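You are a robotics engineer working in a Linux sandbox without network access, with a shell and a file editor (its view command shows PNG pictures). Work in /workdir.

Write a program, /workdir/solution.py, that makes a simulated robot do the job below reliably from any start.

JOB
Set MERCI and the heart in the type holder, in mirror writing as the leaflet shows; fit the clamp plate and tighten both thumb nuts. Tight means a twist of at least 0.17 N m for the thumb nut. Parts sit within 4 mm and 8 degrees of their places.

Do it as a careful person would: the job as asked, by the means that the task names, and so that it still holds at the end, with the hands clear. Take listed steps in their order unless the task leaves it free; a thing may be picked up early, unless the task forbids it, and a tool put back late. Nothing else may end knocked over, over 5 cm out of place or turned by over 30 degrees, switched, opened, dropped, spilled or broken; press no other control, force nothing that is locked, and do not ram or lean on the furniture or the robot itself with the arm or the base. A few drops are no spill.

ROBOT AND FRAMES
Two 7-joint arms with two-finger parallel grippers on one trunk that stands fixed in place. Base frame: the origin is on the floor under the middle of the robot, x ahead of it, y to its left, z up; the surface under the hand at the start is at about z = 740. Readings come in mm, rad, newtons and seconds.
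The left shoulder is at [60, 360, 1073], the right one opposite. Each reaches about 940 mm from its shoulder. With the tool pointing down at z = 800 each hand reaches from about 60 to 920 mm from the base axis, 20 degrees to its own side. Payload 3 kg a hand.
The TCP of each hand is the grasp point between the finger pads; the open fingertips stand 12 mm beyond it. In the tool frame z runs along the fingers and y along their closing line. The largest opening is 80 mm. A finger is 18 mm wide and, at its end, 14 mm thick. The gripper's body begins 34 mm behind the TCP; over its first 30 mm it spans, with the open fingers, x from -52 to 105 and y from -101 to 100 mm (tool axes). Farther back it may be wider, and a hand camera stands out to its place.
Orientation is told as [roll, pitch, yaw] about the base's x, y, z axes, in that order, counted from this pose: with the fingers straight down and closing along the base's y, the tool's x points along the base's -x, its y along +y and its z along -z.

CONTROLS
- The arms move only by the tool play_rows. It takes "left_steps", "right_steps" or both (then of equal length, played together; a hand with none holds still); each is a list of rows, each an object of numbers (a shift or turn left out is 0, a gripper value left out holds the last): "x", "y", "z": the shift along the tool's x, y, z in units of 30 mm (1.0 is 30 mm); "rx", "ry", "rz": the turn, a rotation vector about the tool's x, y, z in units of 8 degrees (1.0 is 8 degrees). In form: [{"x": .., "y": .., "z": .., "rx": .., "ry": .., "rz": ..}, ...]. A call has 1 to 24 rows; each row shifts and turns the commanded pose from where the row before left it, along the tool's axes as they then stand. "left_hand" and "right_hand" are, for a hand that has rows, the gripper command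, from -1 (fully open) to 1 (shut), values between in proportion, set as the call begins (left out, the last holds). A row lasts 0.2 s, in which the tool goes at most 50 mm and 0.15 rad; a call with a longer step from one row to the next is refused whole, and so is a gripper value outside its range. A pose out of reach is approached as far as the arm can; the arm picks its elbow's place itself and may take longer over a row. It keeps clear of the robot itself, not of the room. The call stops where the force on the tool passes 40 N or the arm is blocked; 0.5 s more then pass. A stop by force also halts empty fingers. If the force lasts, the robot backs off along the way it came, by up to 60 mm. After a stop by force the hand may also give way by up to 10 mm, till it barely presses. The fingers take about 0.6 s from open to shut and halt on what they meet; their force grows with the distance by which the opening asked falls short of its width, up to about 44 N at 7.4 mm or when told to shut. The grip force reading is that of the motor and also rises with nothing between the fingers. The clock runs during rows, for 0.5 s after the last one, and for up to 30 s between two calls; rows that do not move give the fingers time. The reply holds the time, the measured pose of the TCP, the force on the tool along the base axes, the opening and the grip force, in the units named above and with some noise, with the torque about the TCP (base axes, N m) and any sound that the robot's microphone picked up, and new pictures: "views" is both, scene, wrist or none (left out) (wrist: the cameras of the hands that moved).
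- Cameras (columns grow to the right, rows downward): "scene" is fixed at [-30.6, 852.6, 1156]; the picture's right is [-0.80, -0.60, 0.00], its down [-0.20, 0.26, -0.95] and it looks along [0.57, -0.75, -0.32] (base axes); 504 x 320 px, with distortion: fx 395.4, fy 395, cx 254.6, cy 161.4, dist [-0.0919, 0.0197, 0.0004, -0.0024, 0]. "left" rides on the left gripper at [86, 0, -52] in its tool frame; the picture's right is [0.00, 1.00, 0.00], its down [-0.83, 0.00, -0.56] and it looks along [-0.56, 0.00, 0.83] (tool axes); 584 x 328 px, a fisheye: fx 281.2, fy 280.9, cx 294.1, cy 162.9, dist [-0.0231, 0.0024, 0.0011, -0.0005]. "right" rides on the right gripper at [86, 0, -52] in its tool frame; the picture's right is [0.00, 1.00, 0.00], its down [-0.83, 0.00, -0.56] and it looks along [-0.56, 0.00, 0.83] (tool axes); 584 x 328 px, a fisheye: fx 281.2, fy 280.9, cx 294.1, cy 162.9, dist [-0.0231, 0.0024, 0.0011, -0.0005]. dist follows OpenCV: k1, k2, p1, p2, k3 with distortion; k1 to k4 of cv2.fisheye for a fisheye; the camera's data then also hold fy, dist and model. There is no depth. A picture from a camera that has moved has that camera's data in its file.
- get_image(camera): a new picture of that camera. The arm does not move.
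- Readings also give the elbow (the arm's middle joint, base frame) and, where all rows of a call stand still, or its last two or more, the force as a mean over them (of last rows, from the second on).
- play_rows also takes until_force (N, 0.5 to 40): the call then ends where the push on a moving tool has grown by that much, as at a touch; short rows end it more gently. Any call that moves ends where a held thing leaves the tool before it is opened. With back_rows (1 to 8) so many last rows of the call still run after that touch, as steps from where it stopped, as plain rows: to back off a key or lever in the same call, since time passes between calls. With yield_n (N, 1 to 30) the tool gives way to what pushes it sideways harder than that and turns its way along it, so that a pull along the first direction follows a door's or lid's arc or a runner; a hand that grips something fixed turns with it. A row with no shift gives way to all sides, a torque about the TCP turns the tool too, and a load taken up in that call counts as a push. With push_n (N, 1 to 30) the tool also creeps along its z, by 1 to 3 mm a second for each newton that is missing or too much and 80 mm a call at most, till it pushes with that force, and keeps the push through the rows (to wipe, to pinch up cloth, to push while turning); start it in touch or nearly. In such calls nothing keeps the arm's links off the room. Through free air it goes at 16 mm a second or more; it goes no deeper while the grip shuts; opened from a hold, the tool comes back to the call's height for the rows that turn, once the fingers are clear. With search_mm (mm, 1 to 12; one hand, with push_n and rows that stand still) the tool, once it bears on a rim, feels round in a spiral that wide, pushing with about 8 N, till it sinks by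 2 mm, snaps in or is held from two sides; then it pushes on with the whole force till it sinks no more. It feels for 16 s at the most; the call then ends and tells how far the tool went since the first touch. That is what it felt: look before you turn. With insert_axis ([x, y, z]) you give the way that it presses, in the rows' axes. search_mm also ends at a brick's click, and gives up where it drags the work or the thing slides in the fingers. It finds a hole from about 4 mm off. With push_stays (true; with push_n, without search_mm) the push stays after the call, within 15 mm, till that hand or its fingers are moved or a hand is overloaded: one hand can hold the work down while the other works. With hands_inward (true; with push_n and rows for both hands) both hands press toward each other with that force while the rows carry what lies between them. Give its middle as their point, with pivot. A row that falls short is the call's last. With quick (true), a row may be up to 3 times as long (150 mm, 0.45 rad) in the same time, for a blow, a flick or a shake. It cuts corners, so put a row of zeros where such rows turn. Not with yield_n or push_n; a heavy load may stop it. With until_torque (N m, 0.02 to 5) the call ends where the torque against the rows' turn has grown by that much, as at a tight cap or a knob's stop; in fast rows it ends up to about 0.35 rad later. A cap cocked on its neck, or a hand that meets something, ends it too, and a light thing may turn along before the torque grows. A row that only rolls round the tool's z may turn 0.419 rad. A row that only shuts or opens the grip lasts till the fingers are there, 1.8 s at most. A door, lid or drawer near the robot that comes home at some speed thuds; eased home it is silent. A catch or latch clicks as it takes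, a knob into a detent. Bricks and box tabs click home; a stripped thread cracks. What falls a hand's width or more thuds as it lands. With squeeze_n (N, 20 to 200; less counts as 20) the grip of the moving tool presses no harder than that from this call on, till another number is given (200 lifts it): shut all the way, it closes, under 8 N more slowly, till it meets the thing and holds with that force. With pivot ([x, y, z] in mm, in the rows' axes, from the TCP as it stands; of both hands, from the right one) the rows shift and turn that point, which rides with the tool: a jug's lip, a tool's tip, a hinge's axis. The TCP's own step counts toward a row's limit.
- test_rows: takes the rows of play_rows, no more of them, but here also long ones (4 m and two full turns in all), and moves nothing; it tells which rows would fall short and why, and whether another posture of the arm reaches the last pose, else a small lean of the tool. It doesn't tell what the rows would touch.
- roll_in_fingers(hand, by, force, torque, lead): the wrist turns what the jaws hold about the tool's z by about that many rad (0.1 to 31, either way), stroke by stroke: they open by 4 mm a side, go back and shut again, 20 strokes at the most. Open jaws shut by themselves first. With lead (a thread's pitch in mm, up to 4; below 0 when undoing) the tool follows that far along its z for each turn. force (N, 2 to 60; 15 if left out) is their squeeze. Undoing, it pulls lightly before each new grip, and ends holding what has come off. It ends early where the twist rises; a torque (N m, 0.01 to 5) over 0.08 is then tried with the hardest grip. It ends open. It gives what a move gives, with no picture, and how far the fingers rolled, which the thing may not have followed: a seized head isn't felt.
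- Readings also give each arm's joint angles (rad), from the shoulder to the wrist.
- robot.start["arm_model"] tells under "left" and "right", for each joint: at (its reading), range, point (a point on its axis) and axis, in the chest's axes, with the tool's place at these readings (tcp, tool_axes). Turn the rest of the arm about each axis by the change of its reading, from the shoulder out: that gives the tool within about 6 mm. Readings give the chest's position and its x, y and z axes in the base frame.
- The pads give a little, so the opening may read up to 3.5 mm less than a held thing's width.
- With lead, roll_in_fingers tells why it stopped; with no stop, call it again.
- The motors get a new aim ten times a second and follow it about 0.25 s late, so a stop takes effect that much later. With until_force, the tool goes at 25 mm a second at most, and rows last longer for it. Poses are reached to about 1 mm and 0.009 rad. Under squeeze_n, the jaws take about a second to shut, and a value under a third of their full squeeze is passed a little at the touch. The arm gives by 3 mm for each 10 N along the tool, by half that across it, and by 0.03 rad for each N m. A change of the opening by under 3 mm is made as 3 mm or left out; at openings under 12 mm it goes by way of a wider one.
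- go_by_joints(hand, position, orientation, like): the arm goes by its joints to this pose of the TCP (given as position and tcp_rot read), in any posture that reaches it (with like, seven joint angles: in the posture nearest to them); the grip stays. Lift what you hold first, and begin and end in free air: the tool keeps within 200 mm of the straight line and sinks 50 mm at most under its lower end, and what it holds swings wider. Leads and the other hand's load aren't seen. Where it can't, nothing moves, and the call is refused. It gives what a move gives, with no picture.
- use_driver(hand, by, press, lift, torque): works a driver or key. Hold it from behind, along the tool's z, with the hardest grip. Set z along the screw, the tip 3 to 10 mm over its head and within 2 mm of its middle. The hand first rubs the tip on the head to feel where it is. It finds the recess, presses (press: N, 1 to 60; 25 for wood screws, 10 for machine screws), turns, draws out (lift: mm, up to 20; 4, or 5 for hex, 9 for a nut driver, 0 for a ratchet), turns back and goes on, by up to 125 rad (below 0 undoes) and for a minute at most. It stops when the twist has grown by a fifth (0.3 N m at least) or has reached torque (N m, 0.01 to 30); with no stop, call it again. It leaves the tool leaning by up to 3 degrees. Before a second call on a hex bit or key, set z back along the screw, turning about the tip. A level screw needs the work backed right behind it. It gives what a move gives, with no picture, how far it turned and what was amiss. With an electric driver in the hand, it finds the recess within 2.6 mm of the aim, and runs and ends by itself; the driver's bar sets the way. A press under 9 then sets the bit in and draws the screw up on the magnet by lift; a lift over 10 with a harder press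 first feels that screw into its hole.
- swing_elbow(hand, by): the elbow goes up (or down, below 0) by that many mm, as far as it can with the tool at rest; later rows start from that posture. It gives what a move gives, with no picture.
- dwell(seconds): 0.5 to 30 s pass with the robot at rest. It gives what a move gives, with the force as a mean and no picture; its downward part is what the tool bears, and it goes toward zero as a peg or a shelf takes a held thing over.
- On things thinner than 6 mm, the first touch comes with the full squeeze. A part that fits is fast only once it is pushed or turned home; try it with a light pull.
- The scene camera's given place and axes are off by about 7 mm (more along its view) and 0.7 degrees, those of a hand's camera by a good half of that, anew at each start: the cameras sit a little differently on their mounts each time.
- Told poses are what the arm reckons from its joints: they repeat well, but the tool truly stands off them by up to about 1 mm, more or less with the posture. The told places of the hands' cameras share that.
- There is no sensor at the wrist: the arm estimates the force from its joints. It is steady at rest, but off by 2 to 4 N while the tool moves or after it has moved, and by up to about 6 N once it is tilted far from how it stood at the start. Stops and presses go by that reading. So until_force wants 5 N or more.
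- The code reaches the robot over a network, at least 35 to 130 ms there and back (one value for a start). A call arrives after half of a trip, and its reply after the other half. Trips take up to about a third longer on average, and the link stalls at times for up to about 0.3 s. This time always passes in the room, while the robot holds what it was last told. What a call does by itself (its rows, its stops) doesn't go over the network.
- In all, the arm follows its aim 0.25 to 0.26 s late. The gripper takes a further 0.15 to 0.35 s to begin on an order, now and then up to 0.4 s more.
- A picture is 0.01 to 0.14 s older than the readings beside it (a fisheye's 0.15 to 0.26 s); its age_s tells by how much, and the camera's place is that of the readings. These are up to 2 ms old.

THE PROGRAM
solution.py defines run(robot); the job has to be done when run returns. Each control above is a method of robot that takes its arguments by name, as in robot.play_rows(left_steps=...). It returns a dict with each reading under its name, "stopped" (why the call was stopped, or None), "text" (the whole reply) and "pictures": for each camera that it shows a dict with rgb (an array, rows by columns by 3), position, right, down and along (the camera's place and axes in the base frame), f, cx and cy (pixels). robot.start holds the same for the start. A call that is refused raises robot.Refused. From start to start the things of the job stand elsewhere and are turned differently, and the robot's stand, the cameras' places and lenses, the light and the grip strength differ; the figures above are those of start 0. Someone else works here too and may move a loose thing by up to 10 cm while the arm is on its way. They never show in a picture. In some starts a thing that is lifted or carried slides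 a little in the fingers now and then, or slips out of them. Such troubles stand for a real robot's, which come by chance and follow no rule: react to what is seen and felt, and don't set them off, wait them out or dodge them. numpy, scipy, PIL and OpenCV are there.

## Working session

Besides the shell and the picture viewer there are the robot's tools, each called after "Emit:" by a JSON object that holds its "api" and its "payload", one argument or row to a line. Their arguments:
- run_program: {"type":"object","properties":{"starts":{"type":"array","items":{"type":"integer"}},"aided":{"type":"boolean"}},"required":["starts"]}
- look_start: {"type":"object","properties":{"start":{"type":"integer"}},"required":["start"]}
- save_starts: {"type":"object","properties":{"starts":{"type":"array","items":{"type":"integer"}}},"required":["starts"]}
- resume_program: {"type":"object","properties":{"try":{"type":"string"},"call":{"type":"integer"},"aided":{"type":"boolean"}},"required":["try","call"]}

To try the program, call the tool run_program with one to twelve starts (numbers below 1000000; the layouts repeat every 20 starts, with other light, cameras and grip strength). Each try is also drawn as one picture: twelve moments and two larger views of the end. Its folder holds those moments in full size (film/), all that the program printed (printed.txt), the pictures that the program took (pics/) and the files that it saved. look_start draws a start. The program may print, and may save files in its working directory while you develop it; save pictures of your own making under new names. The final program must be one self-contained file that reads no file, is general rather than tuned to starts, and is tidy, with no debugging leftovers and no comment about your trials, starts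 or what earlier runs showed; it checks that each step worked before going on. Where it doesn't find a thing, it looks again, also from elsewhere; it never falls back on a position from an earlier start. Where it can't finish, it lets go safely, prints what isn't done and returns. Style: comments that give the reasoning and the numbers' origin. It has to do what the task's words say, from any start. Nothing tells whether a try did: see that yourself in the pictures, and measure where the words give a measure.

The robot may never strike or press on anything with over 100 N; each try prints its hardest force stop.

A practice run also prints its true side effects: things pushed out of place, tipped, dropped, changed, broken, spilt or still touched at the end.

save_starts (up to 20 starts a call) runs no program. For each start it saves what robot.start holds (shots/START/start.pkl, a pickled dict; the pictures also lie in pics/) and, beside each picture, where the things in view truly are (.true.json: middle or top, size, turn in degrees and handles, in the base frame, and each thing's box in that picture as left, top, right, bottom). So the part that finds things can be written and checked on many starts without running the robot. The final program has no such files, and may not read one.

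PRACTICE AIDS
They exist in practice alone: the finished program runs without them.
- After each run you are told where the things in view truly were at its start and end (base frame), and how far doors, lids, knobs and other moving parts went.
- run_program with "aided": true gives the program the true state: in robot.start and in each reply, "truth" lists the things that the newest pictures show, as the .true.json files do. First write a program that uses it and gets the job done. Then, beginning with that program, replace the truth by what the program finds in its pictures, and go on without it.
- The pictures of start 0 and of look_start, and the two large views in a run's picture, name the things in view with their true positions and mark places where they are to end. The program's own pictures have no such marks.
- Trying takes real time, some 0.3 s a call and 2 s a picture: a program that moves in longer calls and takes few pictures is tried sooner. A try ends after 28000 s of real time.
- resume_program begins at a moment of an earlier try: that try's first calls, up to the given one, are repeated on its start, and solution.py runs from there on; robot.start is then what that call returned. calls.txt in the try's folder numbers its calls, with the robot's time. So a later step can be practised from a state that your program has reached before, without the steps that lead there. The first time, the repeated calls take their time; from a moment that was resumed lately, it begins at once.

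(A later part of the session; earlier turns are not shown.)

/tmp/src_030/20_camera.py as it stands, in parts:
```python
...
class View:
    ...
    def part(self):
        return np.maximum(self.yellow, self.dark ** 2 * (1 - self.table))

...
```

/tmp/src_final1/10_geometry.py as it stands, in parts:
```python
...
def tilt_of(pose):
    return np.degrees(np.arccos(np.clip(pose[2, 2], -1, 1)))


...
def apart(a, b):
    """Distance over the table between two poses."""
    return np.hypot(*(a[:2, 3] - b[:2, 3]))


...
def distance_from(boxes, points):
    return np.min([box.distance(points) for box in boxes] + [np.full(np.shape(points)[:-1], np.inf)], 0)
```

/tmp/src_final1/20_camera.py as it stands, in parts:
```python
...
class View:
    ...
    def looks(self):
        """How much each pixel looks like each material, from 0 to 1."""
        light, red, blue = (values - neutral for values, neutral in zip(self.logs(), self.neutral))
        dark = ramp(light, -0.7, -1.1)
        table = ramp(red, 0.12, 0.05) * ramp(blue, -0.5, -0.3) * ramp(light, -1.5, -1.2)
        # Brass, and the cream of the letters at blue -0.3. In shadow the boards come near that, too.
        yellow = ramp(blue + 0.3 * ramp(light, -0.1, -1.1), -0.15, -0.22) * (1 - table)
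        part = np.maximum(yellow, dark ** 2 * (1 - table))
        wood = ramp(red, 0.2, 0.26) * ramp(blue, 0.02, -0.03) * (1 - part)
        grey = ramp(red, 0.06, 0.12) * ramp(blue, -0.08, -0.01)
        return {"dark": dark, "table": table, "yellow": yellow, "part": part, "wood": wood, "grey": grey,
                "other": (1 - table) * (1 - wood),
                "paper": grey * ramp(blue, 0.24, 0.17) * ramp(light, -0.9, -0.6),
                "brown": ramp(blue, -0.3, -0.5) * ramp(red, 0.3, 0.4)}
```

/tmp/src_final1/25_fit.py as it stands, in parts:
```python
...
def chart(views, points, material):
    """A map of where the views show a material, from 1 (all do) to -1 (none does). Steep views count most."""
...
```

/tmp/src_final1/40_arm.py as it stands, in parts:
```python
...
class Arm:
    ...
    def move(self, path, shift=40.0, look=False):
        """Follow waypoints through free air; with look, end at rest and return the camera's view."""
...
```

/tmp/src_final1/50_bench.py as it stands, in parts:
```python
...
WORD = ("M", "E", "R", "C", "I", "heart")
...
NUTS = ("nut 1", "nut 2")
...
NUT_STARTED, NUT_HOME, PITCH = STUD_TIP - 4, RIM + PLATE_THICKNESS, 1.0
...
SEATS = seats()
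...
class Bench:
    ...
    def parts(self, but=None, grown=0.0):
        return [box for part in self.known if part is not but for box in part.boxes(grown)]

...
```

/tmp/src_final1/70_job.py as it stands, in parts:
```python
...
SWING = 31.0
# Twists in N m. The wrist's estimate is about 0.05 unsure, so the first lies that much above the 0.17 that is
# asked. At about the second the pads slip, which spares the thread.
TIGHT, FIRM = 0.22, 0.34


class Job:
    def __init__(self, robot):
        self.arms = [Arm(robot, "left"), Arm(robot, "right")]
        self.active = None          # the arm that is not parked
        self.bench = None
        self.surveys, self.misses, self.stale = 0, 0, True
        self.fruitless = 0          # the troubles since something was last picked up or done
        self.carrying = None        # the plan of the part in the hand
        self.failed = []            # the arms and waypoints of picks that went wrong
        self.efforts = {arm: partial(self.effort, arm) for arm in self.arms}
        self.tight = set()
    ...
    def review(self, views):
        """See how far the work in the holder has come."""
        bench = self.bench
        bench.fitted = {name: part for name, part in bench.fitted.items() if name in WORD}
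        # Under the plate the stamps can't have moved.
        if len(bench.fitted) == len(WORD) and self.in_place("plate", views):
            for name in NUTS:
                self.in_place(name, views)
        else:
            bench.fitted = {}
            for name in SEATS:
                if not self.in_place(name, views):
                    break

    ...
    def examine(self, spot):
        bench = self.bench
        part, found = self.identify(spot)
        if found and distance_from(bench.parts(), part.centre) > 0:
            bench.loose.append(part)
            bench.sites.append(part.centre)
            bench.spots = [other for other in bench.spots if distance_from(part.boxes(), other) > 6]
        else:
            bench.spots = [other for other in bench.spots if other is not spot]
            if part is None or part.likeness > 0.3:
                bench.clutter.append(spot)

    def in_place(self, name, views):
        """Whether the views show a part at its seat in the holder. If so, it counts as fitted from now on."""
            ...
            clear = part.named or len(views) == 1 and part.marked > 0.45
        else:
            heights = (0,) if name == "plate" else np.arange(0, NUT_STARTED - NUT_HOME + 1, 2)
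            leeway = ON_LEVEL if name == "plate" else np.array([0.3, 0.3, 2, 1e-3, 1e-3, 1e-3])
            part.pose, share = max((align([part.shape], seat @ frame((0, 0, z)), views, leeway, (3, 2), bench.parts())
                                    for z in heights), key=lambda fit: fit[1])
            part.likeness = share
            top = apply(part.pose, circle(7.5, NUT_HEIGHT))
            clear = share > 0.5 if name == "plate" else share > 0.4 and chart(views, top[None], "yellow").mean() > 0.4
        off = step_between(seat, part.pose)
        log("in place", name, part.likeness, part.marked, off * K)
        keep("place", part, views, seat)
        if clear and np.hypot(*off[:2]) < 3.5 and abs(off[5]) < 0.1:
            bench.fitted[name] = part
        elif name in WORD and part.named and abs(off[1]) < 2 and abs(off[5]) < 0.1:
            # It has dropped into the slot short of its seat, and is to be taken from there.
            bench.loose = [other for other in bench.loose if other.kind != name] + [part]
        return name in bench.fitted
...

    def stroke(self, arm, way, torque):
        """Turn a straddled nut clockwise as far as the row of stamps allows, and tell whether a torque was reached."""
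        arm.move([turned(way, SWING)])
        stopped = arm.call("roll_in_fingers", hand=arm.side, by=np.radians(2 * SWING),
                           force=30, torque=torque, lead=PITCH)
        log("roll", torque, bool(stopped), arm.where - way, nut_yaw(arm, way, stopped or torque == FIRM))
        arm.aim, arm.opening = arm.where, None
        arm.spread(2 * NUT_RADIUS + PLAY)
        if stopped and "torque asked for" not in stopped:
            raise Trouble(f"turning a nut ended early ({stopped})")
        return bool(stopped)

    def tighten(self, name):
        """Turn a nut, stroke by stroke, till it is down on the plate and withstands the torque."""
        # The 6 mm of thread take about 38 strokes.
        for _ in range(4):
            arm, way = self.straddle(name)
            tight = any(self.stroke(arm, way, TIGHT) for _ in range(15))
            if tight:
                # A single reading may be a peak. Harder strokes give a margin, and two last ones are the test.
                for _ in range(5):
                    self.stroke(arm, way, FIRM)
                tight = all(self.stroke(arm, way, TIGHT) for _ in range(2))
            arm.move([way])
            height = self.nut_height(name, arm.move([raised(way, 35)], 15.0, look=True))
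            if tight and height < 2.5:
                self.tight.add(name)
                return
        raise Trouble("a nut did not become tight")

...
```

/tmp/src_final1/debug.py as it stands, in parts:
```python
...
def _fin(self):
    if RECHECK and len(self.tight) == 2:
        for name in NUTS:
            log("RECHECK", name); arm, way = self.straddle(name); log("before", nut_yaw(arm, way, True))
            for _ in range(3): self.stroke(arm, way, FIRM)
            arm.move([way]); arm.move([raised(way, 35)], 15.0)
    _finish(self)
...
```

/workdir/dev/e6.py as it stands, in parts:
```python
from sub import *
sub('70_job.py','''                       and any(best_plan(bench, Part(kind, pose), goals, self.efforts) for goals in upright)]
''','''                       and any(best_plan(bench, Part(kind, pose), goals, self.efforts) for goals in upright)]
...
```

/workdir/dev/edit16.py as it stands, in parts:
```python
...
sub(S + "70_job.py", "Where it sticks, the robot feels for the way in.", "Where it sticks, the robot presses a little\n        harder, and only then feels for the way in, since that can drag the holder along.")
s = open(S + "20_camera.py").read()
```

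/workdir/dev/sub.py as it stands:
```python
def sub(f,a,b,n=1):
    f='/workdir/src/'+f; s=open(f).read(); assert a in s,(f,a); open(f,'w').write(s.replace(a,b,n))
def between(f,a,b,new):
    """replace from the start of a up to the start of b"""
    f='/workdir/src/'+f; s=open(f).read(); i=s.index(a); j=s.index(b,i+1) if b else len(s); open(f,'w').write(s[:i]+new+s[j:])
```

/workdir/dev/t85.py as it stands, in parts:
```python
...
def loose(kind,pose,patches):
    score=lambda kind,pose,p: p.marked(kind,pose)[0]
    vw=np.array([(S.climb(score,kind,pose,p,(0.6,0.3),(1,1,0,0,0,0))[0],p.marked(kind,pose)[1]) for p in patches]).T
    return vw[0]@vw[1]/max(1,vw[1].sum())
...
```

```bash
cd /workdir/dev; cat > /tmp/edit1.py <<'EOF'
from sub import *
J='70_job.py'
between(J,'# Twists in N m.','\n\nclass Job','''# Twists in N m. The wrist's estimate is about 0.05 unsure, so the first lies that much above the 0.17 that is
# asked. At about the second the pads slip even in the hardest grip, which spares the thread.
TIGHT, FIRM = 0.22, 0.34
''')
sub(J,'''    def stroke(self, arm, way, torque):''','''    def stroke(self, arm, way, torque, squeeze):''')
sub(J,'''force=30, torque=torque, lead=PITCH)''','''force=squeeze, torque=torque, lead=PITCH)''')
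between(J,'''            tight = any(self.stroke(arm, way, TIGHT) for _ in range(15))''','''            arm.move([way])
            height =''','''            tight = any(self.stroke(arm, way, TIGHT, 30) for _ in range(15))
            if tight:
                # A single reading may be a peak. Strokes in the hardest grip give a margin; then the twist has to
                # show twice more. These tests begin in a light grip, in which its rise is felt best.
                for _ in range(8):
                    self.stroke(arm, way, FIRM, 60)
                tests = (self.stroke(arm, way, TIGHT, 15) for _ in range(6))
                tight = any(tests) and any(tests)
''')
sub(J,'''            clear = share > 0.5 if name == "plate" else share > 0.4 and chart(views, top[None], "yellow").mean() > 0.4
''','''            clear = share > 0.5 if name == "plate" else share > 0.4 and chart(views, top[None], "brass").mean() > 0.4
''')
sub('20_camera.py','''                "other": (1 - table) * (1 - wood),
''','''                "other": (1 - table) * (1 - wood),
                "brass": np.maximum(yellow, self.rgb[..., 0] > 248),      # on the dark plate, also where it glares
''')
between(J,'''        bench.fitted = {name: part for name, part in bench.fitted.items() if name in WORD}
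''','''            for name in NUTS:
                self.in_place(name, views)''','''        clamped = any(name in bench.fitted for name in NUTS)
        bench.fitted = {name: part for name, part in bench.fitted.items() if name not in NUTS}
        # Under a nut the plate can't have moved, nor the stamps under the plate.
        if clamped or all(name in bench.fitted for name in WORD) and self.in_place("plate", views):
''')
sub(J,'''        if found and distance_from(bench.parts(), part.centre) > 0:
            bench.loose.append(part)
            bench.sites.append(part.centre)
''','''        if found and distance_from(bench.parts(), part.centre) > 0:
            # A nut that is found round a stud has been started there.
            studs = [name for name in NUTS if part.kind == "nut" and "plate" in bench.fitted
                     and apart(part.pose, bench.holder @ SEATS[name]) < 3 and tilt_of(part.pose) < 10]
            if studs:
                bench.fitted[studs[0]] = part
            else:
                bench.loose.append(part)
            bench.sites.append(part.centre)
''')
EOF
python3 /tmp/edit1.py; cd ..; grep -n "def apart" -A6 src/10_geometry.py; grep -n "def tilt_of" -A4 src/10_geometry.py; grep -n "def review" -A18 src/70_job.py; sed -n 375,415p src/70_job.py
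```

```text
84:def apart(a, b):
85-    """Distance over the table between two poses."""
86-    return np.hypot(*(a[:2, 3] - b[:2, 3]))
87-
88-
89-FINGERS_DOWN = np.diag([-1.0, 1.0, -1.0, 1.0])
90-
76:def tilt_of(pose):
77-    return np.degrees(np.arccos(np.clip(pose[2, 2], -1, 1)))
78-
79-
80-def turn_between(a, b):
159:    def review(self, views):
160-        """See how far the work in the holder has come."""
161-        bench = self.bench
162-        bench.fitted = {name: part for name, part in bench.fitted.items() if name in WORD}
163-        # Under the plate the stamps can't have moved.
164-        if len(bench.fitted) == len(WORD) and self.in_place("plate", views):
165-            for name in NUTS:
166-                self.in_place(name, views)
167-        else:
168-            bench.fitted = {}
169-            for name in SEATS:
170-                if not self.in_place(name, views):
171-                    break
172-
173-    def find_plate(self):
174-        bench, plate = self.bench, Part("plate", None)
175-        for pose in bench.plate_places():
176-            views = plate.likeness < PLAINLY and self.close_views(apply(pose, PLATE.middle), 185)
177-            fit = views and bench.fit_plate(views, pose)
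    def check_hold(self, view):
        """Measure how the part sits in the fingers."""
        plan = self.carrying
        arm, part = plan.arm, plan.part
        # Brass mirrors what is near, so edges tell more than colours.
        shape = part.shape.moved(inverse(plan.grip))
        if part.kind == "plate":
            # It is long enough to show its depth, and how far an end hangs down, in one view.
            leeways = [np.r_[1.5, 0.3, 1.5, 1e-3 + 0.05 * np.abs(plan.grip[1, :2]), 0.02]] * 3
        else:
            # A small part is a little off along the pads, or has slid down them: one view can't tell both at once.
            leeways = [np.array([x, 0.3, z, 1e-3, 1e-3, 1e-3]) for x, z in ((1.5, 0.1), (0.2, 1.5), (0.2, 1.5))]
        fits = [align([shape], arm.pose @ frame((0, 0, z)), [view], leeway) for z, leeway in zip((0, 2, 4), leeways)]
        pose, share = max(fits, key=lambda fit: fit[1] + 0.15 * (fit is fits[0]))
        part.pose = pose @ inverse(plan.grip)
        log("hold", part.kind, share, step_between(arm.pose, pose) * K, arm.gap)
        keep("hold", part, [view], arm.pose @ inverse(plan.grip))
        if share < 0.4 or abs(arm.gap - plan.width) > 2.5 or np.linalg.norm(step_between(arm.pose, pose)[:3]) > 4.5:
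            raise Trouble(f"the {part.kind} has slid in the fingers")
        plan.grip = inverse(part.pose) @ arm.pose
        arm.load = part.shape.at(inverse(plan.grip))

    def carry(self, goals, then=()):
        """Take the part in the hand to the first of some waypoints that has a free way, and look at it there."""
        arm = self.carrying.arm
        path = next(filter(None, (arm.path_to(goal, self.obstacles(), then) for goal in goals)), None)
        if path is None:
            raise Trouble(f"the {arm.side} arm has no free way")
        view = arm.follow(path, look=True)
        self.check_hold(view)
        return view

    def release(self):
        plan, self.carrying = self.carrying, None
        plan.arm.load = []
        plan.arm.spread(plan.opening)

    def stagings(self, part, cramped):
        """Lists of poses on the free table for a part: upright, else lying where it can be stood up next."""
        bench, kind = self.bench, part.kind
        places = bench.free_places(part)Traceback (most recent call last):
  File "/tmp/edit1.py", line 1, in <module>
    from sub import *
ModuleNotFoundError: No module named 'sub'
```

```bash
cd /workdir/dev; PYTHONPATH=. python3 /tmp/edit1.py; cd ..; diff -r /tmp/src_final1 src | grep -v "^Only" | head -120; sed -i 's/^DROP_RATE, MAX_DROPS, DROP_SEED = .*/DROP_RATE, MAX_DROPS, DROP_SEED = 0, 2, 6/; s/self.stroke(arm, way, FIRM)$/self.stroke(arm, way, FIRM, 60)/' src/debug.py; ./build.sh; sed -n 465,480p runs/051_start121/calls.txt | cut -c1-200; cat runs/051_start121/printed.txt | head -30
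```

```text
diff -r /tmp/src_final1/20_camera.py src/20_camera.py
119a120
>                 "brass": np.maximum(yellow, self.rgb[..., 0] > 248),      # on the dark plate, also where it glares
diff -r /tmp/src_final1/70_job.py src/70_job.py
12c12
< # asked. At about the second the pads slip, which spares the thread.
---
> # asked. At about the second the pads slip even in the hardest grip, which spares the thread.
162,164c162,165
<         bench.fitted = {name: part for name, part in bench.fitted.items() if name in WORD}
<         # Under the plate the stamps can't have moved.
<         if len(bench.fitted) == len(WORD) and self.in_place("plate", views):
---
>         clamped = any(name in bench.fitted for name in NUTS)
>         bench.fitted = {name: part for name, part in bench.fitted.items() if name not in NUTS}
>         # Under a nut the plate can't have moved, nor the stamps under the plate.
>         if clamped or all(name in bench.fitted for name in WORD) and self.in_place("plate", views):
276c277,283
<             bench.loose.append(part)
---
>             # A nut that is found round a stud has been started there.
>             studs = [name for name in NUTS if part.kind == "nut" and "plate" in bench.fitted
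>                      and apart(part.pose, bench.holder @ SEATS[name]) < 3 and tilt_of(part.pose) < 10]
>             if studs:
>                 bench.fitted[studs[0]] = part
>             else:
>                 bench.loose.append(part)
306c313
<             clear = share > 0.5 if name == "plate" else share > 0.4 and chart(views, top[None], "yellow").mean() > 0.4
---
>             clear = share > 0.5 if name == "plate" else share > 0.4 and chart(views, top[None], "brass").mean() > 0.4
606c613
<     def stroke(self, arm, way, torque):
---
>     def stroke(self, arm, way, torque, squeeze):
610c617
<                            force=30, torque=torque, lead=PITCH)
---
>                            force=squeeze, torque=torque, lead=PITCH)
623c630
<             tight = any(self.stroke(arm, way, TIGHT) for _ in range(15))
---
>             tight = any(self.stroke(arm, way, TIGHT, 30) for _ in range(15))
625,628c632,637
<                 # A single reading may be a peak. Harder strokes give a margin, and two last ones are the test.
<                 for _ in range(5):
<                     self.stroke(arm, way, FIRM)
<                 tight = all(self.stroke(arm, way, TIGHT) for _ in range(2))
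---
>                 # A single reading may be a peak. Strokes in the hardest grip give a margin; then the twist has to
>                 # show twice more. These tests begin in a light grip, in which its rise is felt best.
>                 for _ in range(8):
>                     self.stroke(arm, way, FIRM, 60)
>                 tests = (self.stroke(arm, way, TIGHT, 15) for _ in range(6))
>                 tight = any(tests) and any(tests)
2378 solution.py
465 1108.3 s play_rows
466 1116.7 s roll_in_fingers
467 1117.7 s play_rows
468 1119.8 s play_rows
469 1135.3 s roll_in_fingers
470 1136.2 s play_rows
471 1137.0 s play_rows
472 1138.4 s play_rows
473 1139.3 s play_rows
474 1139.5 s test_rows
475 1144.2 s play_rows
476 1145.8 s play_rows
477 1145.9 s test_rows
478 1147.9 s play_rows
479 1149.3 s play_rows
480 1149.4 s test_rows
Trying to tighten thumb nut 1: a nut did not become tight.
Trying to put thumb nut 2 on its stud: the nut has slid in the fingers.
Done: the type is set and clamped.
```

```bash
cd /workdir; cat src/ex7.py; sed -n 1,60p src/40_arm.py; ls shots | head -50 | tr '\n' ' '
```

```text
def log(*a): pass
def keep(*a): pass
import pickle
np.set_printoptions(suppress=True, precision=3, linewidth=200)
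def run(robot):
    s = dict(robot.start)
    s.setdefault("arm_model", pickle.load(open("/workdir/shots/1/start.pkl", "rb"))["arm_model"])
    class R:
        Refused = robot.Refused
        def __getattr__(self, n): return getattr(robot, n)
    r = R(); r.start = s
    s["pictures"] = robot.get_image(camera="left")["pictures"]
    arm = Arm(r, "left"); arm.opening = None
    way = turned(arm.where, -SWING); way[4:] = 0
    print("way", way)
    def truth():
        T = robot.get_image(camera="left").get("truth") or []
        return [t["yaw"] for t in T if "nut" in t["name"] and np.hypot(*(np.array(t["centre"][:2]) - way[:2])) < 20], [t["yaw"] for t in T if "holder" in t["name"]]
    def text(): return [l for l in arm.reply["text"].split("\n") if not l.startswith(("left_", "right_", "t:", "chest"))]
    print(truth())
    for force, torque, n in ((30, 0.22, 8), (60, 0.22, 8), (15, 0.22, 6)):
        for _ in range(n):
            arm.move([turned(way, SWING)]); t0 = arm.reply["t"]; m0 = arm.reading("moment")
            stopped = arm.call("roll_in_fingers", hand="left", by=np.radians(2 * SWING), force=force, torque=torque, lead=PITCH)
            print(force, torque, "%.1f s" % (arm.reply["t"] - t0), "to %.1f" % (arm.where[3] - way[3]), m0[2], arm.reading("moment")[2], text(), truth())
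            arm.aim, arm.opening = arm.where, None
            arm.spread(2 * NUT_RADIUS + PLAY)
    for rep in range(3):
        arm.move([turned(way, SWING)])
        arm.play([{}] * 3); print("open", arm.reading("moment"))
        arm.spread(0, squeeze_n=200); arm.play([{}] * 3); print("shut", arm.reading("moment"), arm.reading("finger_force"), arm.gap)
        for i in range(12):
            goal = turned(arm.aim, -1.0 if i < 6 else -4.0)
            arm.play(rows_through(arm.aim, [goal] * 4)); arm.aim = goal
            print("  at %.1f  is %.2f" % (goal[3] - way[3], arm.where[3] - way[3]), arm.reading("moment"), arm.reading("ft_force"), truth() if i % 3 == 2 else "")
        arm.spread(2 * NUT_RADIUS + PLAY); arm.play([{}] * 3); print("open", arm.reading("moment"))


# ----------------------------------------------------------------------------- the arms

# The hand in tool axes, from its description and from its outline in the other hand's camera.
FINGERTIP = 12.0
HAND_BODY = [
    Box((-24, 24), (-102, 102), (-155, -34)),
    Box((-52, -30), (-16, 16), (-80, -44)),                                     # housing opposite the camera
    Box((-13, 13), (-14, 14), (-13, 13), frame((92, 0, -64), pitch=-34)),       # camera
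    Box((26, 80), (-6, 6), (-98, -66)),                                         # its stalk
]
HAND_POINTS = np.vstack([box.surface(12) for box in HAND_BODY])
# The left hand's waiting place, which the right one mirrors: well above the leaflets, which are 265 mm high.
PARKED = (340, 670, 1120, 20, 0, 0)


def finger_boxes(gap):
    """Both fingers at an opening: 14.5 mm thick at the tip, spreading to 27 mm at the root."""
    boxes = []
    for half_width, inner, outer, z in ((9, 0, 14.5, (-8, FINGERTIP)), (10, 8, 20, (-16, -8)), (11, 8, 27, (-34, -16))):
        for side in (-1, 1):
            boxes.append(Box((-half_width, half_width), sorted(side * (gap / 2 + np.array([inner, outer]))), z))
    return boxes


def hand_points(gap, load=()):
    """Points on the hand, its fingers and the boxes (in tool axes) that it carries."""
    return np.vstack([HAND_POINTS] + [box.surface(4.5) for box in finger_boxes(gap)]
                     + [box.surface(8) for box in load])


def between(a, b, shift, turn):
    """Waypoints from just after a up to b, at most shift mm and turn degrees apart."""
    yaw, pitch, roll = np.abs(b[3:] - a[3:])
    count = max(1, int(np.ceil(max(np.linalg.norm(b[:3] - a[:3]) / shift, np.hypot(yaw + roll, pitch) / turn))))
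    return [a + (b - a) * i / count for i in range(1, count + 1)]


def along_path(start, path, shift, turn):
    ways = []
    for a, b in zip([start] + list(path), path):
        ways += between(a, b, shift, turn)
    return ways


def rows_through(start, ways):
    """play_rows steps (units of 30 mm and 8 degrees, in tool axes) that lead through waypoints."""
    rows, last = [], tool_frame(start)
    for way in ways:
        pose = tool_frame(way)
        step = inverse(last) @ pose
        turn = Rotation.from_matrix(step[:3, :3]).as_rotvec(degrees=True)
        rows.append(dict(zip(("x", "y", "z", "rx", "ry", "rz"), np.r_[step[:3, 3] / 30, turn / 8].tolist())))
        last = pose
    return rows


def raised(way, by):
    return way + [0, 0, by, 0, 0, 0]
0 1 10 11 12 13 14 15 16 17 18 19 2 3 4 5 6 7 8 9 
```

```bash
cd /workdir; ls runs/051_start121/pics | sed -n '/^55[0-9]/p;/^56[0-9]/p' | tr '\n' ' '; echo; cat runs/051_start121/pics/560_right.json | head -c 900; echo; ls runs/051_start121; grep -n "def __init__" -A22 src/40_arm.py | head -50
```

```text
552_right.json 552_right.png 555_right.json 555_right.png 558_right.json 558_right.png 560_right.json 560_right.png 562_right.json 562_right.png 564_right.json 564_right.png 566_right.json 566_right.png 569_right.json 569_right.png 
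{"position": [535.7, -63.8, 957.9], "right": [-0.0024, 1.0, 0.0013], "down": [0.9971, 0.0023, 0.0757], "along": [0.0757, 0.0015, -0.9971], "f": 281.2, "cx": 294.1, "cy": 162.9, "fy": 280.9, "dist": [-0.0231, 0.0024, 0.0011, -0.0005], "model": "fisheye", "age_s": 0.207}
calls.txt
film
film.png
pics
printed.txt
solution.py
80:    def __init__(self, robot, side):
81-        self.robot, self.side, self.reply = robot, side, robot.start
82-        self.sign = 1 if side == "left" else -1
83-        model = robot.start["arm_model"][side]
84-        self.shoulder = np.array(robot.start["chest position"]) + model["point"][0]
85-        self.twist_range = np.degrees(model["range"][6])
86-        self.aim = waypoint(self.pose)
87-        self.opening = 80.0
88-        self.load = []
89-        self.eye = Eye(self.pose, robot.start["pictures"][side])
90-        self.calibrated = False
91-        self.parked_joints = None
92-
93-    def reading(self, name):
94-        return np.array(self.reply[f"{self.side}_{name}"])
95-
96-    @property
97-    def pose(self):
98-        roll, pitch, yaw = np.degrees(self.reading("tcp_rot"))
99-        return tool_frame(np.r_[self.reading("position"), yaw, pitch, roll])
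100-
101-    @property
102-    def where(self):
```

Emit:
{"api": "run_program", "payload": {
  "starts": [121,123,118,129],
  "aided": true
}}

```text
start 121: the program ran to its end; ended at 1702 s after 681 calls; force stops 1, the hardest at 40 N; side effects: none; picture: runs/058_start121/film.png
truly, at the start (base frame, mm): type holder middle [544.0, -11.0, 757.0], turned 10.0 degrees; heart stamp middle [465.0, 426.0, 754.0], turned -38.0 degrees; letter i stamp middle [383.0, 284.0, 754.0], turned -177.0 degrees; letter c stamp middle [352.0, 106.0, 754.0], turned 37.0 degrees; letter r stamp middle [714.0, 151.0, 754.0], turned -150.0 degrees; letter e stamp middle [400.0, 152.0, 754.0], turned -31.0 degrees; letter m stamp middle [687.0, 282.0, 754.0], turned 74.0 degrees; clamp plate middle [595.0, -258.0, 756.0], turned -77.0 degrees; thumb nut middle [408.0, -134.0, 746.0], turned -173.0 degrees; thumb nut middle [408.0, -244.0, 746.0], turned -163.0 degrees; leaflet middle [785.0, -104.0, 873.0], turned -82.0 degrees; clamp rest middle [566.0, -265.0, 747.0], turned -77.0 degrees; letter a stamp middle [474.0, 261.0, 760.0], turned -90.0 degrees; letter l stamp middle [536.0, 209.0, 760.0], turned -90.0 degrees; type board middle [505.0, 235.0, 743.0], turned -90.0 degrees; small flower middle [418.0, 543.0, 758.0], turned -56.0 degrees
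truly, at the end (base frame, mm): type holder middle [547.0, -12.0, 757.0], turned 8.0 degrees; heart stamp middle [518.0, -67.0, 766.0], turned 8.0 degrees; letter i stamp middle [534.0, -65.0, 766.0], turned -172.0 degrees; letter c stamp middle [547.0, -62.0, 766.0], turned 8.0 degrees; letter r stamp middle [562.0, -60.0, 766.0], turned 8.0 degrees; letter e stamp middle [575.0, -59.0, 766.0], turned 8.0 degrees; letter m stamp middle [591.0, -56.0, 766.0], turned 8.0 degrees; clamp plate middle [554.0, -61.0, 762.0], turned 8.0 degrees; thumb nut middle [487.0, -71.0, 770.0], turned -163.0 degrees; thumb nut middle [621.0, -52.0, 770.0], turned 76.0 degrees; small flower middle [417.0, 675.0, 758.0], turned -90.0 degrees; small flower middle [417.0, 609.0, 758.0], turned -73.0 degrees; new bead middle [478.0, -691.0, 757.0], turned -90.0 degrees; end knob middle [478.0, -637.0, 755.0], turned -90.0 degrees; small flower middle [484.0, 642.0, 758.0], turned -39.0 degrees; small flower middle [418.0, 543.0, 758.0], turned -56.0 degrees
Trying to set the stamp E: the fingers did not get down to the E.
Done: the type is set and clamped.

start 123: the program ran to its end; ended at 2338 s after 866 calls; force stops 0; side effects: none; picture: runs/058_start123/film.png
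truly, at the start (base frame, mm): type holder middle [477.0, -137.0, 757.0], turned -95.0 degrees; heart stamp middle [259.0, 64.0, 754.0], turned 110.0 degrees; letter i stamp middle [492.0, 74.0, 754.0], turned 69.0 degrees; letter c stamp middle [498.0, 34.0, 754.0], turned 109.0 degrees; letter r stamp middle [420.0, 146.0, 760.0], turned 124.0 degrees; letter e stamp middle [414.0, 263.0, 754.0], turned 143.0 degrees; letter m stamp middle [525.0, 153.0, 754.0], turned 59.0 degrees; clamp plate middle [443.0, -375.0, 756.0], turned -62.0 degrees; thumb nut middle [353.0, -39.0, 746.0], turned 102.0 degrees; thumb nut middle [289.0, -84.0, 746.0], turned -166.0 degrees; leaflet middle [688.0, -85.0, 873.0], turned -94.0 degrees; twine reel middle [810.0, 250.0, 770.0], turned -20.0 degrees; letter l stamp middle [423.0, 84.0, 760.0], turned -90.0 degrees; letter a stamp middle [360.0, 135.0, 760.0], turned -90.0 degrees; type board middle [391.0, 110.0, 743.0], turned -90.0 degrees; twine reel middle [820.0, 370.0, 770.0], turned -60.0 degrees
truly, at the end (base frame, mm): type holder middle [477.0, -139.0, 757.0], turned -95.0 degrees; heart stamp middle [431.0, -97.0, 766.0], turned -95.0 degrees; letter i stamp middle [429.0, -114.0, 766.0], turned 85.0 degrees; letter c stamp middle [428.0, -127.0, 766.0], turned -95.0 degrees; letter r stamp middle [427.0, -142.0, 766.0], turned -95.0 degrees; letter e stamp middle [426.0, -155.0, 766.0], turned -95.0 degrees; letter m stamp middle [424.0, -171.0, 766.0], turned -95.0 degrees; clamp plate middle [428.0, -133.0, 762.0], turned 84.0 degrees; thumb nut middle [421.0, -202.0, 770.0], turned -27.0 degrees; thumb nut middle [433.0, -66.0, 770.0], turned 157.0 degrees; small bead middle [378.0, -683.0, 754.0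], turned -90.0 degrees; small bead middle [378.0, -629.0, 754.0], turned -90.0 degrees; end knob middle [378.0, -737.0, 755.0], turned -90.0 degrees; small flower middle [317.0, 575.0, 758.0], turned -90.0 degrees; small bead middle [432.0, -683.0, 754.0], turned -90.0 degrees; cracked bead middle [432.0, -737.0, 757.0], turned -90.0 degrees
Trying to put thumb nut 1 on its stud: the nut is not where it was.
Trying to tighten thumb nut 1: a nut did not become tight.
Done: the type is set and clamped.

start 118: the program ran to its end; ended at 1564 s after 583 calls; force stops 0; side effects: none; picture: runs/058_start118/film.png
truly, at the start (base frame, mm): type holder middle [544.0, 6.0, 757.0], turned -86.0 degrees; heart stamp middle [487.0, 449.0, 758.0], turned -169.0 degrees; letter i stamp middle [402.0, 42.0, 754.0], turned -16.0 degrees; letter c stamp middle [371.0, 347.0, 754.0], turned -138.0 degrees; letter r stamp middle [535.0, 185.0, 754.0], turned -151.0 degrees; letter e stamp middle [389.0, 179.0, 754.0], turned 125.0 degrees; letter m stamp middle [591.0, 147.0, 754.0], turned 94.0 degrees; clamp plate middle [451.0, -201.0, 756.0], turned -70.0 degrees; thumb nut middle [572.0, -159.0, 746.0], turned 5.0 degrees; thumb nut middle [406.0, -16.0, 746.0], turned 70.0 degrees; letter l stamp middle [556.0, 303.0, 760.0], turned -90.0 degrees; letter a stamp middle [494.0, 355.0, 760.0], turned -90.0 degrees; type board middle [525.0, 329.0, 743.0], turned -90.0 degrees; clamp rest middle [423.0, -211.0, 747.0], turned -70.0 degrees; spacer bead middle [532.0, -479.0, 750.0], turned -90.0 degrees; small bead middle [478.0, -479.0, 754.0], turned -90.0 degrees
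truly, at the end (base frame, mm): type holder middle [544.0, 5.0, 757.0], turned -87.0 degrees; heart stamp middle [492.0, 38.0, 766.0], turned -87.0 degrees; letter i stamp middle [493.0, 22.0, 766.0], turned -87.0 degrees; letter c stamp middle [494.0, 9.0, 766.0], turned -87.0 degrees; letter r stamp middle [495.0, -6.0, 766.0], turned -87.0 degrees; letter e stamp middle [495.0, -19.0, 766.0], turned -87.0 degrees; letter m stamp middle [496.0, -35.0, 766.0], turned -87.0 degrees; clamp plate middle [494.0, 3.0, 762.0], turned -87.0 degrees; thumb nut middle [498.0, -65.0, 770.0], turned -127.0 degrees; thumb nut middle [490.0, 70.0, 770.0], turned 33.0 degrees; small flower middle [418.0, 659.0, 758.0], turned -73.0 degrees; small flower middle [417.0, 725.0, 758.0], turned -90.0 degrees; small flower middle [418.0, 593.0, 758.0], turned -56.0 degrees; keychain bar middle [515.0, -770.0, 814.0], turned -90.0 degrees; new bead middle [478.0, -641.0, 757.0], turned -90.0 degrees; small flower middle [484.0, 692.0, 758.0], turned -39.0 degrees
Done: the type is set and clamped.

start 129: the program ran to its end; ended at 1752 s after 658 calls; force stops 0; side effects: none; picture: runs/058_start129/film.png
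truly, at the start (base frame, mm): type holder middle [485.0, 63.0, 757.0], turned -176.0 degrees; heart stamp middle [614.0, 191.0, 754.0], turned -3.0 degrees; letter i stamp middle [375.0, 267.0, 754.0], turned 3.0 degrees; letter c stamp middle [532.0, 284.0, 760.0], turned -146.0 degrees; letter r stamp middle [379.0, 396.0, 754.0], turned -149.0 degrees; letter e stamp middle [455.0, 415.0, 760.0], turned -77.0 degrees; letter m stamp middle [597.0, 413.0, 754.0], turned -75.0 degrees; clamp plate middle [525.0, -137.0, 756.0], turned -93.0 degrees; thumb nut middle [405.0, -282.0, 746.0], turned -103.0 degrees; thumb nut middle [623.0, -168.0, 746.0], turned -172.0 degrees; clamp rest middle [495.0, -136.0, 747.0], turned -93.0 degrees; leaflet middle [773.0, 147.0, 873.0], turned -94.0 degrees; letter a stamp middle [467.0, 366.0, 760.0], turned -88.0 degrees; letter l stamp middle [530.0, 316.0, 760.0], turned -88.0 degrees; type board middle [498.0, 341.0, 743.0], turned -88.0 degrees; small flower middle [417.0, 643.0, 758.0], turned -56.0 degrees
truly, at the end (base frame, mm): type holder middle [484.0, 64.0, 757.0], turned -176.0 degrees; heart stamp middle [517.0, 116.0, 766.0], turned -176.0 degrees; letter i stamp middle [500.0, 115.0, 766.0], turned 4.0 degrees; letter c stamp middle [486.0, 114.0, 766.0], turned -176.0 degrees; letter r stamp middle [472.0, 113.0, 766.0], turned -176.0 degrees; letter e stamp middle [458.0, 112.0, 766.0], turned -176.0 degrees; letter m stamp middle [443.0, 111.0, 766.0], turned -176.0 degrees; clamp plate middle [480.0, 113.0, 762.0], turned -176.0 degrees; thumb nut middle [548.0, 119.0, 770.0], turned -132.0 degrees; thumb nut middle [412.0, 109.0, 770.0], turned 70.0 degrees; small flower middle [417.0, 643.0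, 758.0], turned -56.0 degrees; small flower middle [417.0, 709.0, 758.0], turned -73.0 degrees; keychain bar middle [515.0, -720.0, 814.0], turned -90.0 degrees; small flower middle [417.0, 775.0, 758.0], turned -90.0 degrees; small flower middle [484.0, 677.0, 758.0], turned -22.0 degrees; small peg board middle [450.0, 710.0, 750.0], turned -90.0 degrees
Trying to set the stamp heart: the fingers did not get down to the heart.
Done: the type is set and clamped.
```

```bash
cd /workdir; grep -n -B14 -A12 "did not get down" runs/058_start121/log.txt | cut -c1-220; echo ------; grep -n -B10 -A12 "did not get down" runs/058_start129/log.txt | cut -c1-220
```

```text
18-  91   169 plan M {'fine': True} left [687.2 281.2 770.3 -107.1 -0.0 0.0] [582.5 -55.7 782.2 -169.9 0.0 -0.0] [-1.0 0.0 30.2]
19-  94   175 last look M True 0.88 0.88 0.92 [0.2 -0.1 0.0 0.0 0.0 0.0]
20-  97   180 grip 17.80 18.00 [-0.4 -0.6 0.6 -0.0 -0.2 -0.0]
21-  99   182 hold M 0.99 [-1.5 0.0 0.0 -0.0 -0.0 0.0] 17.80
22- 101   186 hold M 0.85 [-0.2 -0.0 -0.0 0.0 0.0 0.0] 17.80
23- 101   186 holder 0.82 [1.5 0.5 -0.0 -0.0 0.0 -0.0]
24- 104   192 press M 6 29.00 -0.01 [0.4 0.1 9.5] [1.3 1.5 -2.4]
25- 106   195 press M 6 7.50 -0.21 [0.2 -0.3 -0.2] [-0.2 2.1 1.1]
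26- 110   201 holder 0.86 [1.3 0.4 -0.0 0.0 -0.0 -0.1]
27- 110   201 in place M 0.00 0.79 [-0.8 -0.3 -0.0 0.0 0.0 0.0]
28- 110   201 STEP set the stamp E
29- 110   201 plan E {'fine': True} right [396.5 153.5 764.8 -32.2 -0.0 -0.0] [566.7 -58.5 776.7 10.0 -0.0 0.0] [-4.5 0.0 24.8]
30- 117   215 last look E True 0.90 0.90 0.95 [0.2 0.1 -0.0 0.0 0.0 0.0]
31- 121   220 bump [1.1 2.0 2.6 0.1 0.0 0.3] [1.7 0.3 0.9]
32: 121   220 PRINT Trying to set the stamp E: the fingers did not get down to the E.
33- 154   263 find holder 0.83 0.96 [553.3 -61.2 740.0] 10.06
34- 154   263 in place M 0.00 0.92 [0.2 -0.1 -0.0 0.0 0.0 0.0]
35- 154   263 in place E 0.00 0.24 [-12.2 0.5 0.0 0.0 0.0 84.3]
36- 158   272 examine [397.0 148.0 750.0] E True 0.84 0.82 0.82 [399.9 151.5 753.8] -29.10 0.00
37- 158   272 STEP set the stamp E
38- 158   272 plan E {'fine': True} right [396.0 153.7 774.3 150.9 0.0 -0.0] [565.6 -59.0 786.2 190.1 0.0 -0.0] [-4.5 0.0 34.2]
39- 161   278 last look E True 0.83 0.75 0.94 [1.7 0.2 -0.0 -0.0 -0.0 -1.6]
40- 164   283 grip 17.00 18.00 [0.6 0.2 0.0 -0.2 -0.2 0.2]
41- 166   286 hold E 0.86 [-1.3 0.0 0.1 -0.0 -0.0 -0.0] 17.00
42- 168   289 hold E 0.71 [-0.1 0.0 0.1 0.0 -0.0 -0.0] 17.00
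43- 168   289 holder 0.79 [0.3 0.0 -0.0 0.0 0.0 -0.1]
44- 171   295 press E 6 29.00 -0.42 [-0.1 -0.3 9.1] [1.3 0.0 0.2]
------
72- 195   355 hold I 0.69 [-0.1 0.0 0.1 0.0 -0.0 -0.0] 17.20
73- 195   355 holder 0.80 [0.3 -0.8 -0.0 0.0 -0.0 -0.1]
74- 198   361 press I 6 29.00 -1.02 [0.3 -0.1 8.5] [-1.5 -1.7 -0.1]
75- 200   364 press I 6 7.50 -0.02 [-0.6 -0.7 -0.0] [-0.4 0.2 3.5]
76- 204   370 holder 0.66 [1.3 0.5 -0.0 -0.0 -0.0 -0.3]
77- 204   370 in place I 0.00 0.97 [-0.6 -0.7 0.0 -0.0 0.0 0.8]
78- 204   370 STEP set the stamp heart
79- 204   370 plan heart {'fine': True} left [613.0 191.8 770.3 -5.7 -0.0 -0.0] [515.8 116.1 782.2 -176.3 0.0 0.0] [0.0 0.0 30.2]
80- 209   381 last look heart True 0.87 0.89 0.88 [-0.1 -1.2 -0.0 0.0 -0.0 0.8]
81- 213   386 bump [-1.0 -2.3 0.3 -0.2 0.2 -0.2] [-1.9 0.3 1.6]
82: 213   386 PRINT Trying to set the stamp heart: the fingers did not get down to the heart.
83- 246   427 find holder 0.89 0.97 [480.0 113.6 740.0] -176.19
84- 246   427 in place M 0.00 0.93 [-0.4 0.0 -0.0 -0.0 -0.0 0.8]
85- 246   427 in place E 0.00 0.95 [-0.6 -0.4 -0.0 -0.0 -0.0 0.8]
86- 246   427 in place R 0.00 0.92 [-0.8 -0.5 0.0 0.0 0.0 0.0]
87- 246   427 in place C 0.00 0.93 [-1.0 -0.3 0.0 0.0 0.0 0.0]
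88- 246   427 in place I 0.00 0.92 [-0.8 -0.5 0.0 -0.0 -0.0 0.8]
89- 246   427 in place heart 0.00 0.46 [-9.3 -3.8 -0.0 -0.0 -0.0 4.9]
90- 251   441 examine [613.0 190.0 750.0] heart True 0.81 0.84 0.93 [613.3 191.8 753.8] -4.48 0.00
91- 251   441 STEP set the stamp heart
92- 251   441 plan heart {'fine': True} right [612.8 191.9 774.3 -4.5 0.0 -0.0] [516.2 116.0 786.2 183.8 0.0 -0.0] [-0.5 0.0 34.2]
93- 254   447 last look heart True 0.86 0.92 0.90 [-1.2 -0.5 -0.0 0.0 0.0 0.0]
94- 257   452 grip 17.10 18.00 [0.1 0.2 -0.1 0.1 -0.1 -0.1]
```

```bash
cd /workdir; for s in 121 123 118 129; do echo "== $s"; grep -E "roll|STEP tighten|PRINT" runs/058_start$s/log.txt | awk '{ if ($3=="roll") printf "%s%s ", ($4=="0.22"?"t":"F"), ($5=="True"?"+":"-"); else print "\n" $0 }' | cut -c1-900; done
```

```text
== 121

 121   220 PRINT Trying to set the stamp E: the fingers did not get down to the E.

 326   564 STEP tighten thumb nut 1
t- t- t- t- t- t- t- t- t- t- t- t- t- t- t- t- t- t- t- t- t- t- t- t- t- t- t- t- t- t- t- t- t- t- t- t- t- 
 455   991    stopped: roll_in_fingers the twist at the wrist rose to the torque asked for
t+ F- F- F- F- F- F- F- F- 
 491  1097    stopped: roll_in_fingers the twist at the wrist rose to the torque asked for
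t+ t- t- 
 501  1135    stopped: roll_in_fingers the twist at the wrist rose to the torque asked for
t+ 
 505  1139 STEP tighten thumb nut 2
t- t- t- t- t- t- t- t- t- t- t- t- t- t- t- t- t- t- t- t- t- t- t- t- t- t- t- t- t- t- t- t- t- t- t- t- t- 
 634  1573    stopped: roll_in_fingers the twist at the wrist rose to the torque asked for
t+ F- F- F- F- F- F- F- F- 
 670  1677    stopped: roll_in_fingers the twist at the wrist rose to the torque asked for
t+ 
 674  1693    stopped: roll_in_fingers the twist at the wrist rose to the torque asked for
t+ 
 681  1702 PRINT Done: the type is set and clamped.
== 123

 225   399 PRINT Trying to put thumb nut 1 on its stud: the nut is not where it was.

 297   510 STEP tighten thumb nut 1
t- t- t- t- t- t- t- t- t- t- t- t- t- t- t- t- t- t- t- t- t- t- t- t- t- t- t- t- t- t- t- t- t- t- t- t- t- 
 426   932    stopped: roll_in_fingers the twist at the wrist rose to the torque asked for
t+ F- F- F- F- F- F- F- F- t- t- t- t- t- t- 
 486  1144    stopped: roll_in_fingers the twist at the wrist rose to the torque asked for
t+ F- F- F- F- F- F- F- F- t- t- t- t- t- t- 
 540  1316 PRINT Trying to tighten thumb nut 1: a nut did not become tight.

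 573  1359 STEP tighten thumb nut 1

 580  1388    stopped: roll_in_fingers the twist at the wrist rose to the torque asked for
t+ F- F- F- F- F- F- F- F- t- t- 
 622  1536    stopped: roll_in_fingers the twist at the wrist rose to the torque asked for
t+ 
 626  1550    stopped: roll_in_fingers the twist at the wrist rose to the torque asked for
t+ 
 630  1554 STEP tighten thumb nut 2
t- t- t- t- t- t- t- t- t- t- t- t- t- t- t- t- t- t- t- t- t- t- t- t- t- t- t- t- t- t- t- t- t- t- 
 750  1948    stopped: roll_in_fingers the twist at the wrist rose to the torque asked for
t+ F- F- F- F- F- F- F- F- t- t- t- t- t- t- 
 810  2167    stopped: roll_in_fingers the twist at the wrist rose to the torque asked for
t+ F- F- F- F- F- F- F- F- t- t- t- 
 855  2313    stopped: roll_in_fingers the twist at the wrist rose to the torque asked for
t+ 
 859  2330    stopped: roll_in_fingers the twist at the wrist rose to the torque asked for
t+ 
 866  2338 PRINT Done: the type is set and clamped.
== 118

 246   423 STEP tighten thumb nut 1
t- t- t- t- t- t- t- t- t- t- t- t- t- t- t- t- t- t- t- t- t- t- t- t- t- t- t- t- t- t- t- t- t- t- t- t- 
 372   837    stopped: roll_in_fingers the twist at the wrist rose to the torque asked for
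t+ 
 376   853    stopped: roll_in_fingers the twist at the wrist rose to the torque asked for
F+ 
 380   869    stopped: roll_in_fingers the twist at the wrist rose to the torque asked for
F+ 
 384   884    stopped: roll_in_fingers the twist at the wrist rose to the torque asked for
F+ 
 388   899    stopped: roll_in_fingers the twist at the wrist rose to the torque asked for
F+ 
 392   914    stopped: roll_in_fingers the twist at the wrist rose to the torque asked for
F+ 
 396   928    stopped: roll_in_fingers the twist at the wrist rose to the torque asked for
F+ 
 400   943    stopped: roll_in_fingers the twist at the wrist rose to the torque asked for
F+ F- 
 408   976    stopped: roll_in_fingers the twist at the wrist rose to the torque asked for
t+ 
 412   990    stopped: roll_in_fingers the twist at the wrist rose to the torque asked for
t+ 
 416   994 STEP tighten thumb nut 2
t- t- t- t- t- t- t- t- t- t- t- t- t- t- t- t- t- t- t- t- t- t- t- t- t- t- t- t- t- t- t- t- t- t- 
 536  1393    stopped: roll_in_fingers the twist at the wrist rose to the torque asked for
t+ 
 540  1412    stopped: roll_in_fingers the twist at the wrist rose to the torque asked for
F+ 
 544  1430    stopped: roll_in_fingers the twist at the wrist rose to the torque asked for
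F+ 
 548  1446    stopped: roll_in_fingers the twist at the wrist rose to the torque asked for
F+ 
 552  1460    stopped: roll_in_fingers the twist at the wrist rose to the torque asked for
F+ 
 556  1476    stopped: roll_in_fingers the twist at the wrist rose to the torque asked for
F+ 
 560  1491    stopped: roll_in_fingers the twist at the wrist rose to the torque asked for
F+ 
 564  1507    stopped: roll_in_fingers the twist at the wrist rose to the torque asked for
F+ 
 568  1524    stopped: roll_in_fingers the twist at the wrist rose to the torque asked for
F+ 
 572  1539    stopped: roll_in_fingers the twist at the wrist rose to the torque asked for
t+ 
 576  1555    stopped: roll_in_fingers the twist at the wrist rose to the torque asked for
t+ 
 583  1564 PRINT Done: the type is set and clamped.
== 129

 213   386 PRINT Trying to set the stamp heart: the fingers did not get down to the heart.

 315   550 STEP tighten thumb nut 1
t- t- t- t- t- t- t- t- t- t- t- t- t- t- t- t- t- t- t- t- t- t- t- t- t- t- t- t- t- t- t- t- t- t- t- t- 
 441   977    stopped: roll_in_fingers the twist at the wrist rose to the torque asked for
t+ 
 445   992    stopped: roll_in_fingers the twist at the wrist rose to the torque asked for
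F+ 
 449  1009    stopped: roll_in_fingers the twist at the wrist rose to the torque asked for
F+ 
 453  1026    stopped: roll_in_fingers the twist at the wrist rose to the torque asked for
F+ 
 457  1041    stopped: roll_in_fingers the twist at the wrist rose to the torque asked for
F+ 
 461  1056    stopped: roll_in_fingers the twist at the wrist rose to the torque asked for
F+ 
 465  1071    stopped: roll_in_fingers the twist at the wrist rose to the torque asked for
F+ 
 469  1086    stopped: roll_in_fingers the twist at the wrist rose to the torque asked for
F+ 
 473  1101    stopped: roll_in_fingers the twist at the wrist rose to the torque asked for
F+ 
 477  1116    stopped: roll_in_fingers the twist at the wrist rose to the torque asked for
t+ 
 481  1130    stopped: roll_in_fingers the twist at the wrist rose to the torque asked for
t+ 
 485  1135 STEP tighten thumb nut 2
t- t- t- t- t- t- t- t- t- t- t- t- t- t- t- t- t- t- t- t- t- t- t- t- t- t- t- t- t- t- t- t- t- t- 
 605  1540    stopped: roll_in_fingers the twist at the wrist rose to the torque asked for
t+ F- 
 613  1576    stopped: roll_in_fingers the twist at the wrist rose to the torque asked for
F+ 
 617  1592    stopped: roll_in_fingers the twist at the wrist rose to the torque asked for
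F+ 
 621  1607    stopped: roll_in_fingers the twist at the wrist rose to the torque asked for
F+ 
 625  1622    stopped: roll_in_fingers the twist at the wrist rose to the torque asked for
F+ 
 629  1638    stopped: roll_in_fingers the twist at the wrist rose to the torque asked for
F+ 
 633  1654    stopped: roll_in_fingers the twist at the wrist rose to the torque asked for
F+ 
 637  1670    stopped: roll_in_fingers the twist at the wrist rose to the torque asked for
F+ 
 641  1687    stopped: roll_in_fingers the twist at the wrist rose to the torque asked for
t+ t- t- 
 651  1742    stopped: roll_in_fingers the twist at the wrist rose to the torque asked for
t+ 
 658  1752 PRINT Done: the type is set and clamped.
```

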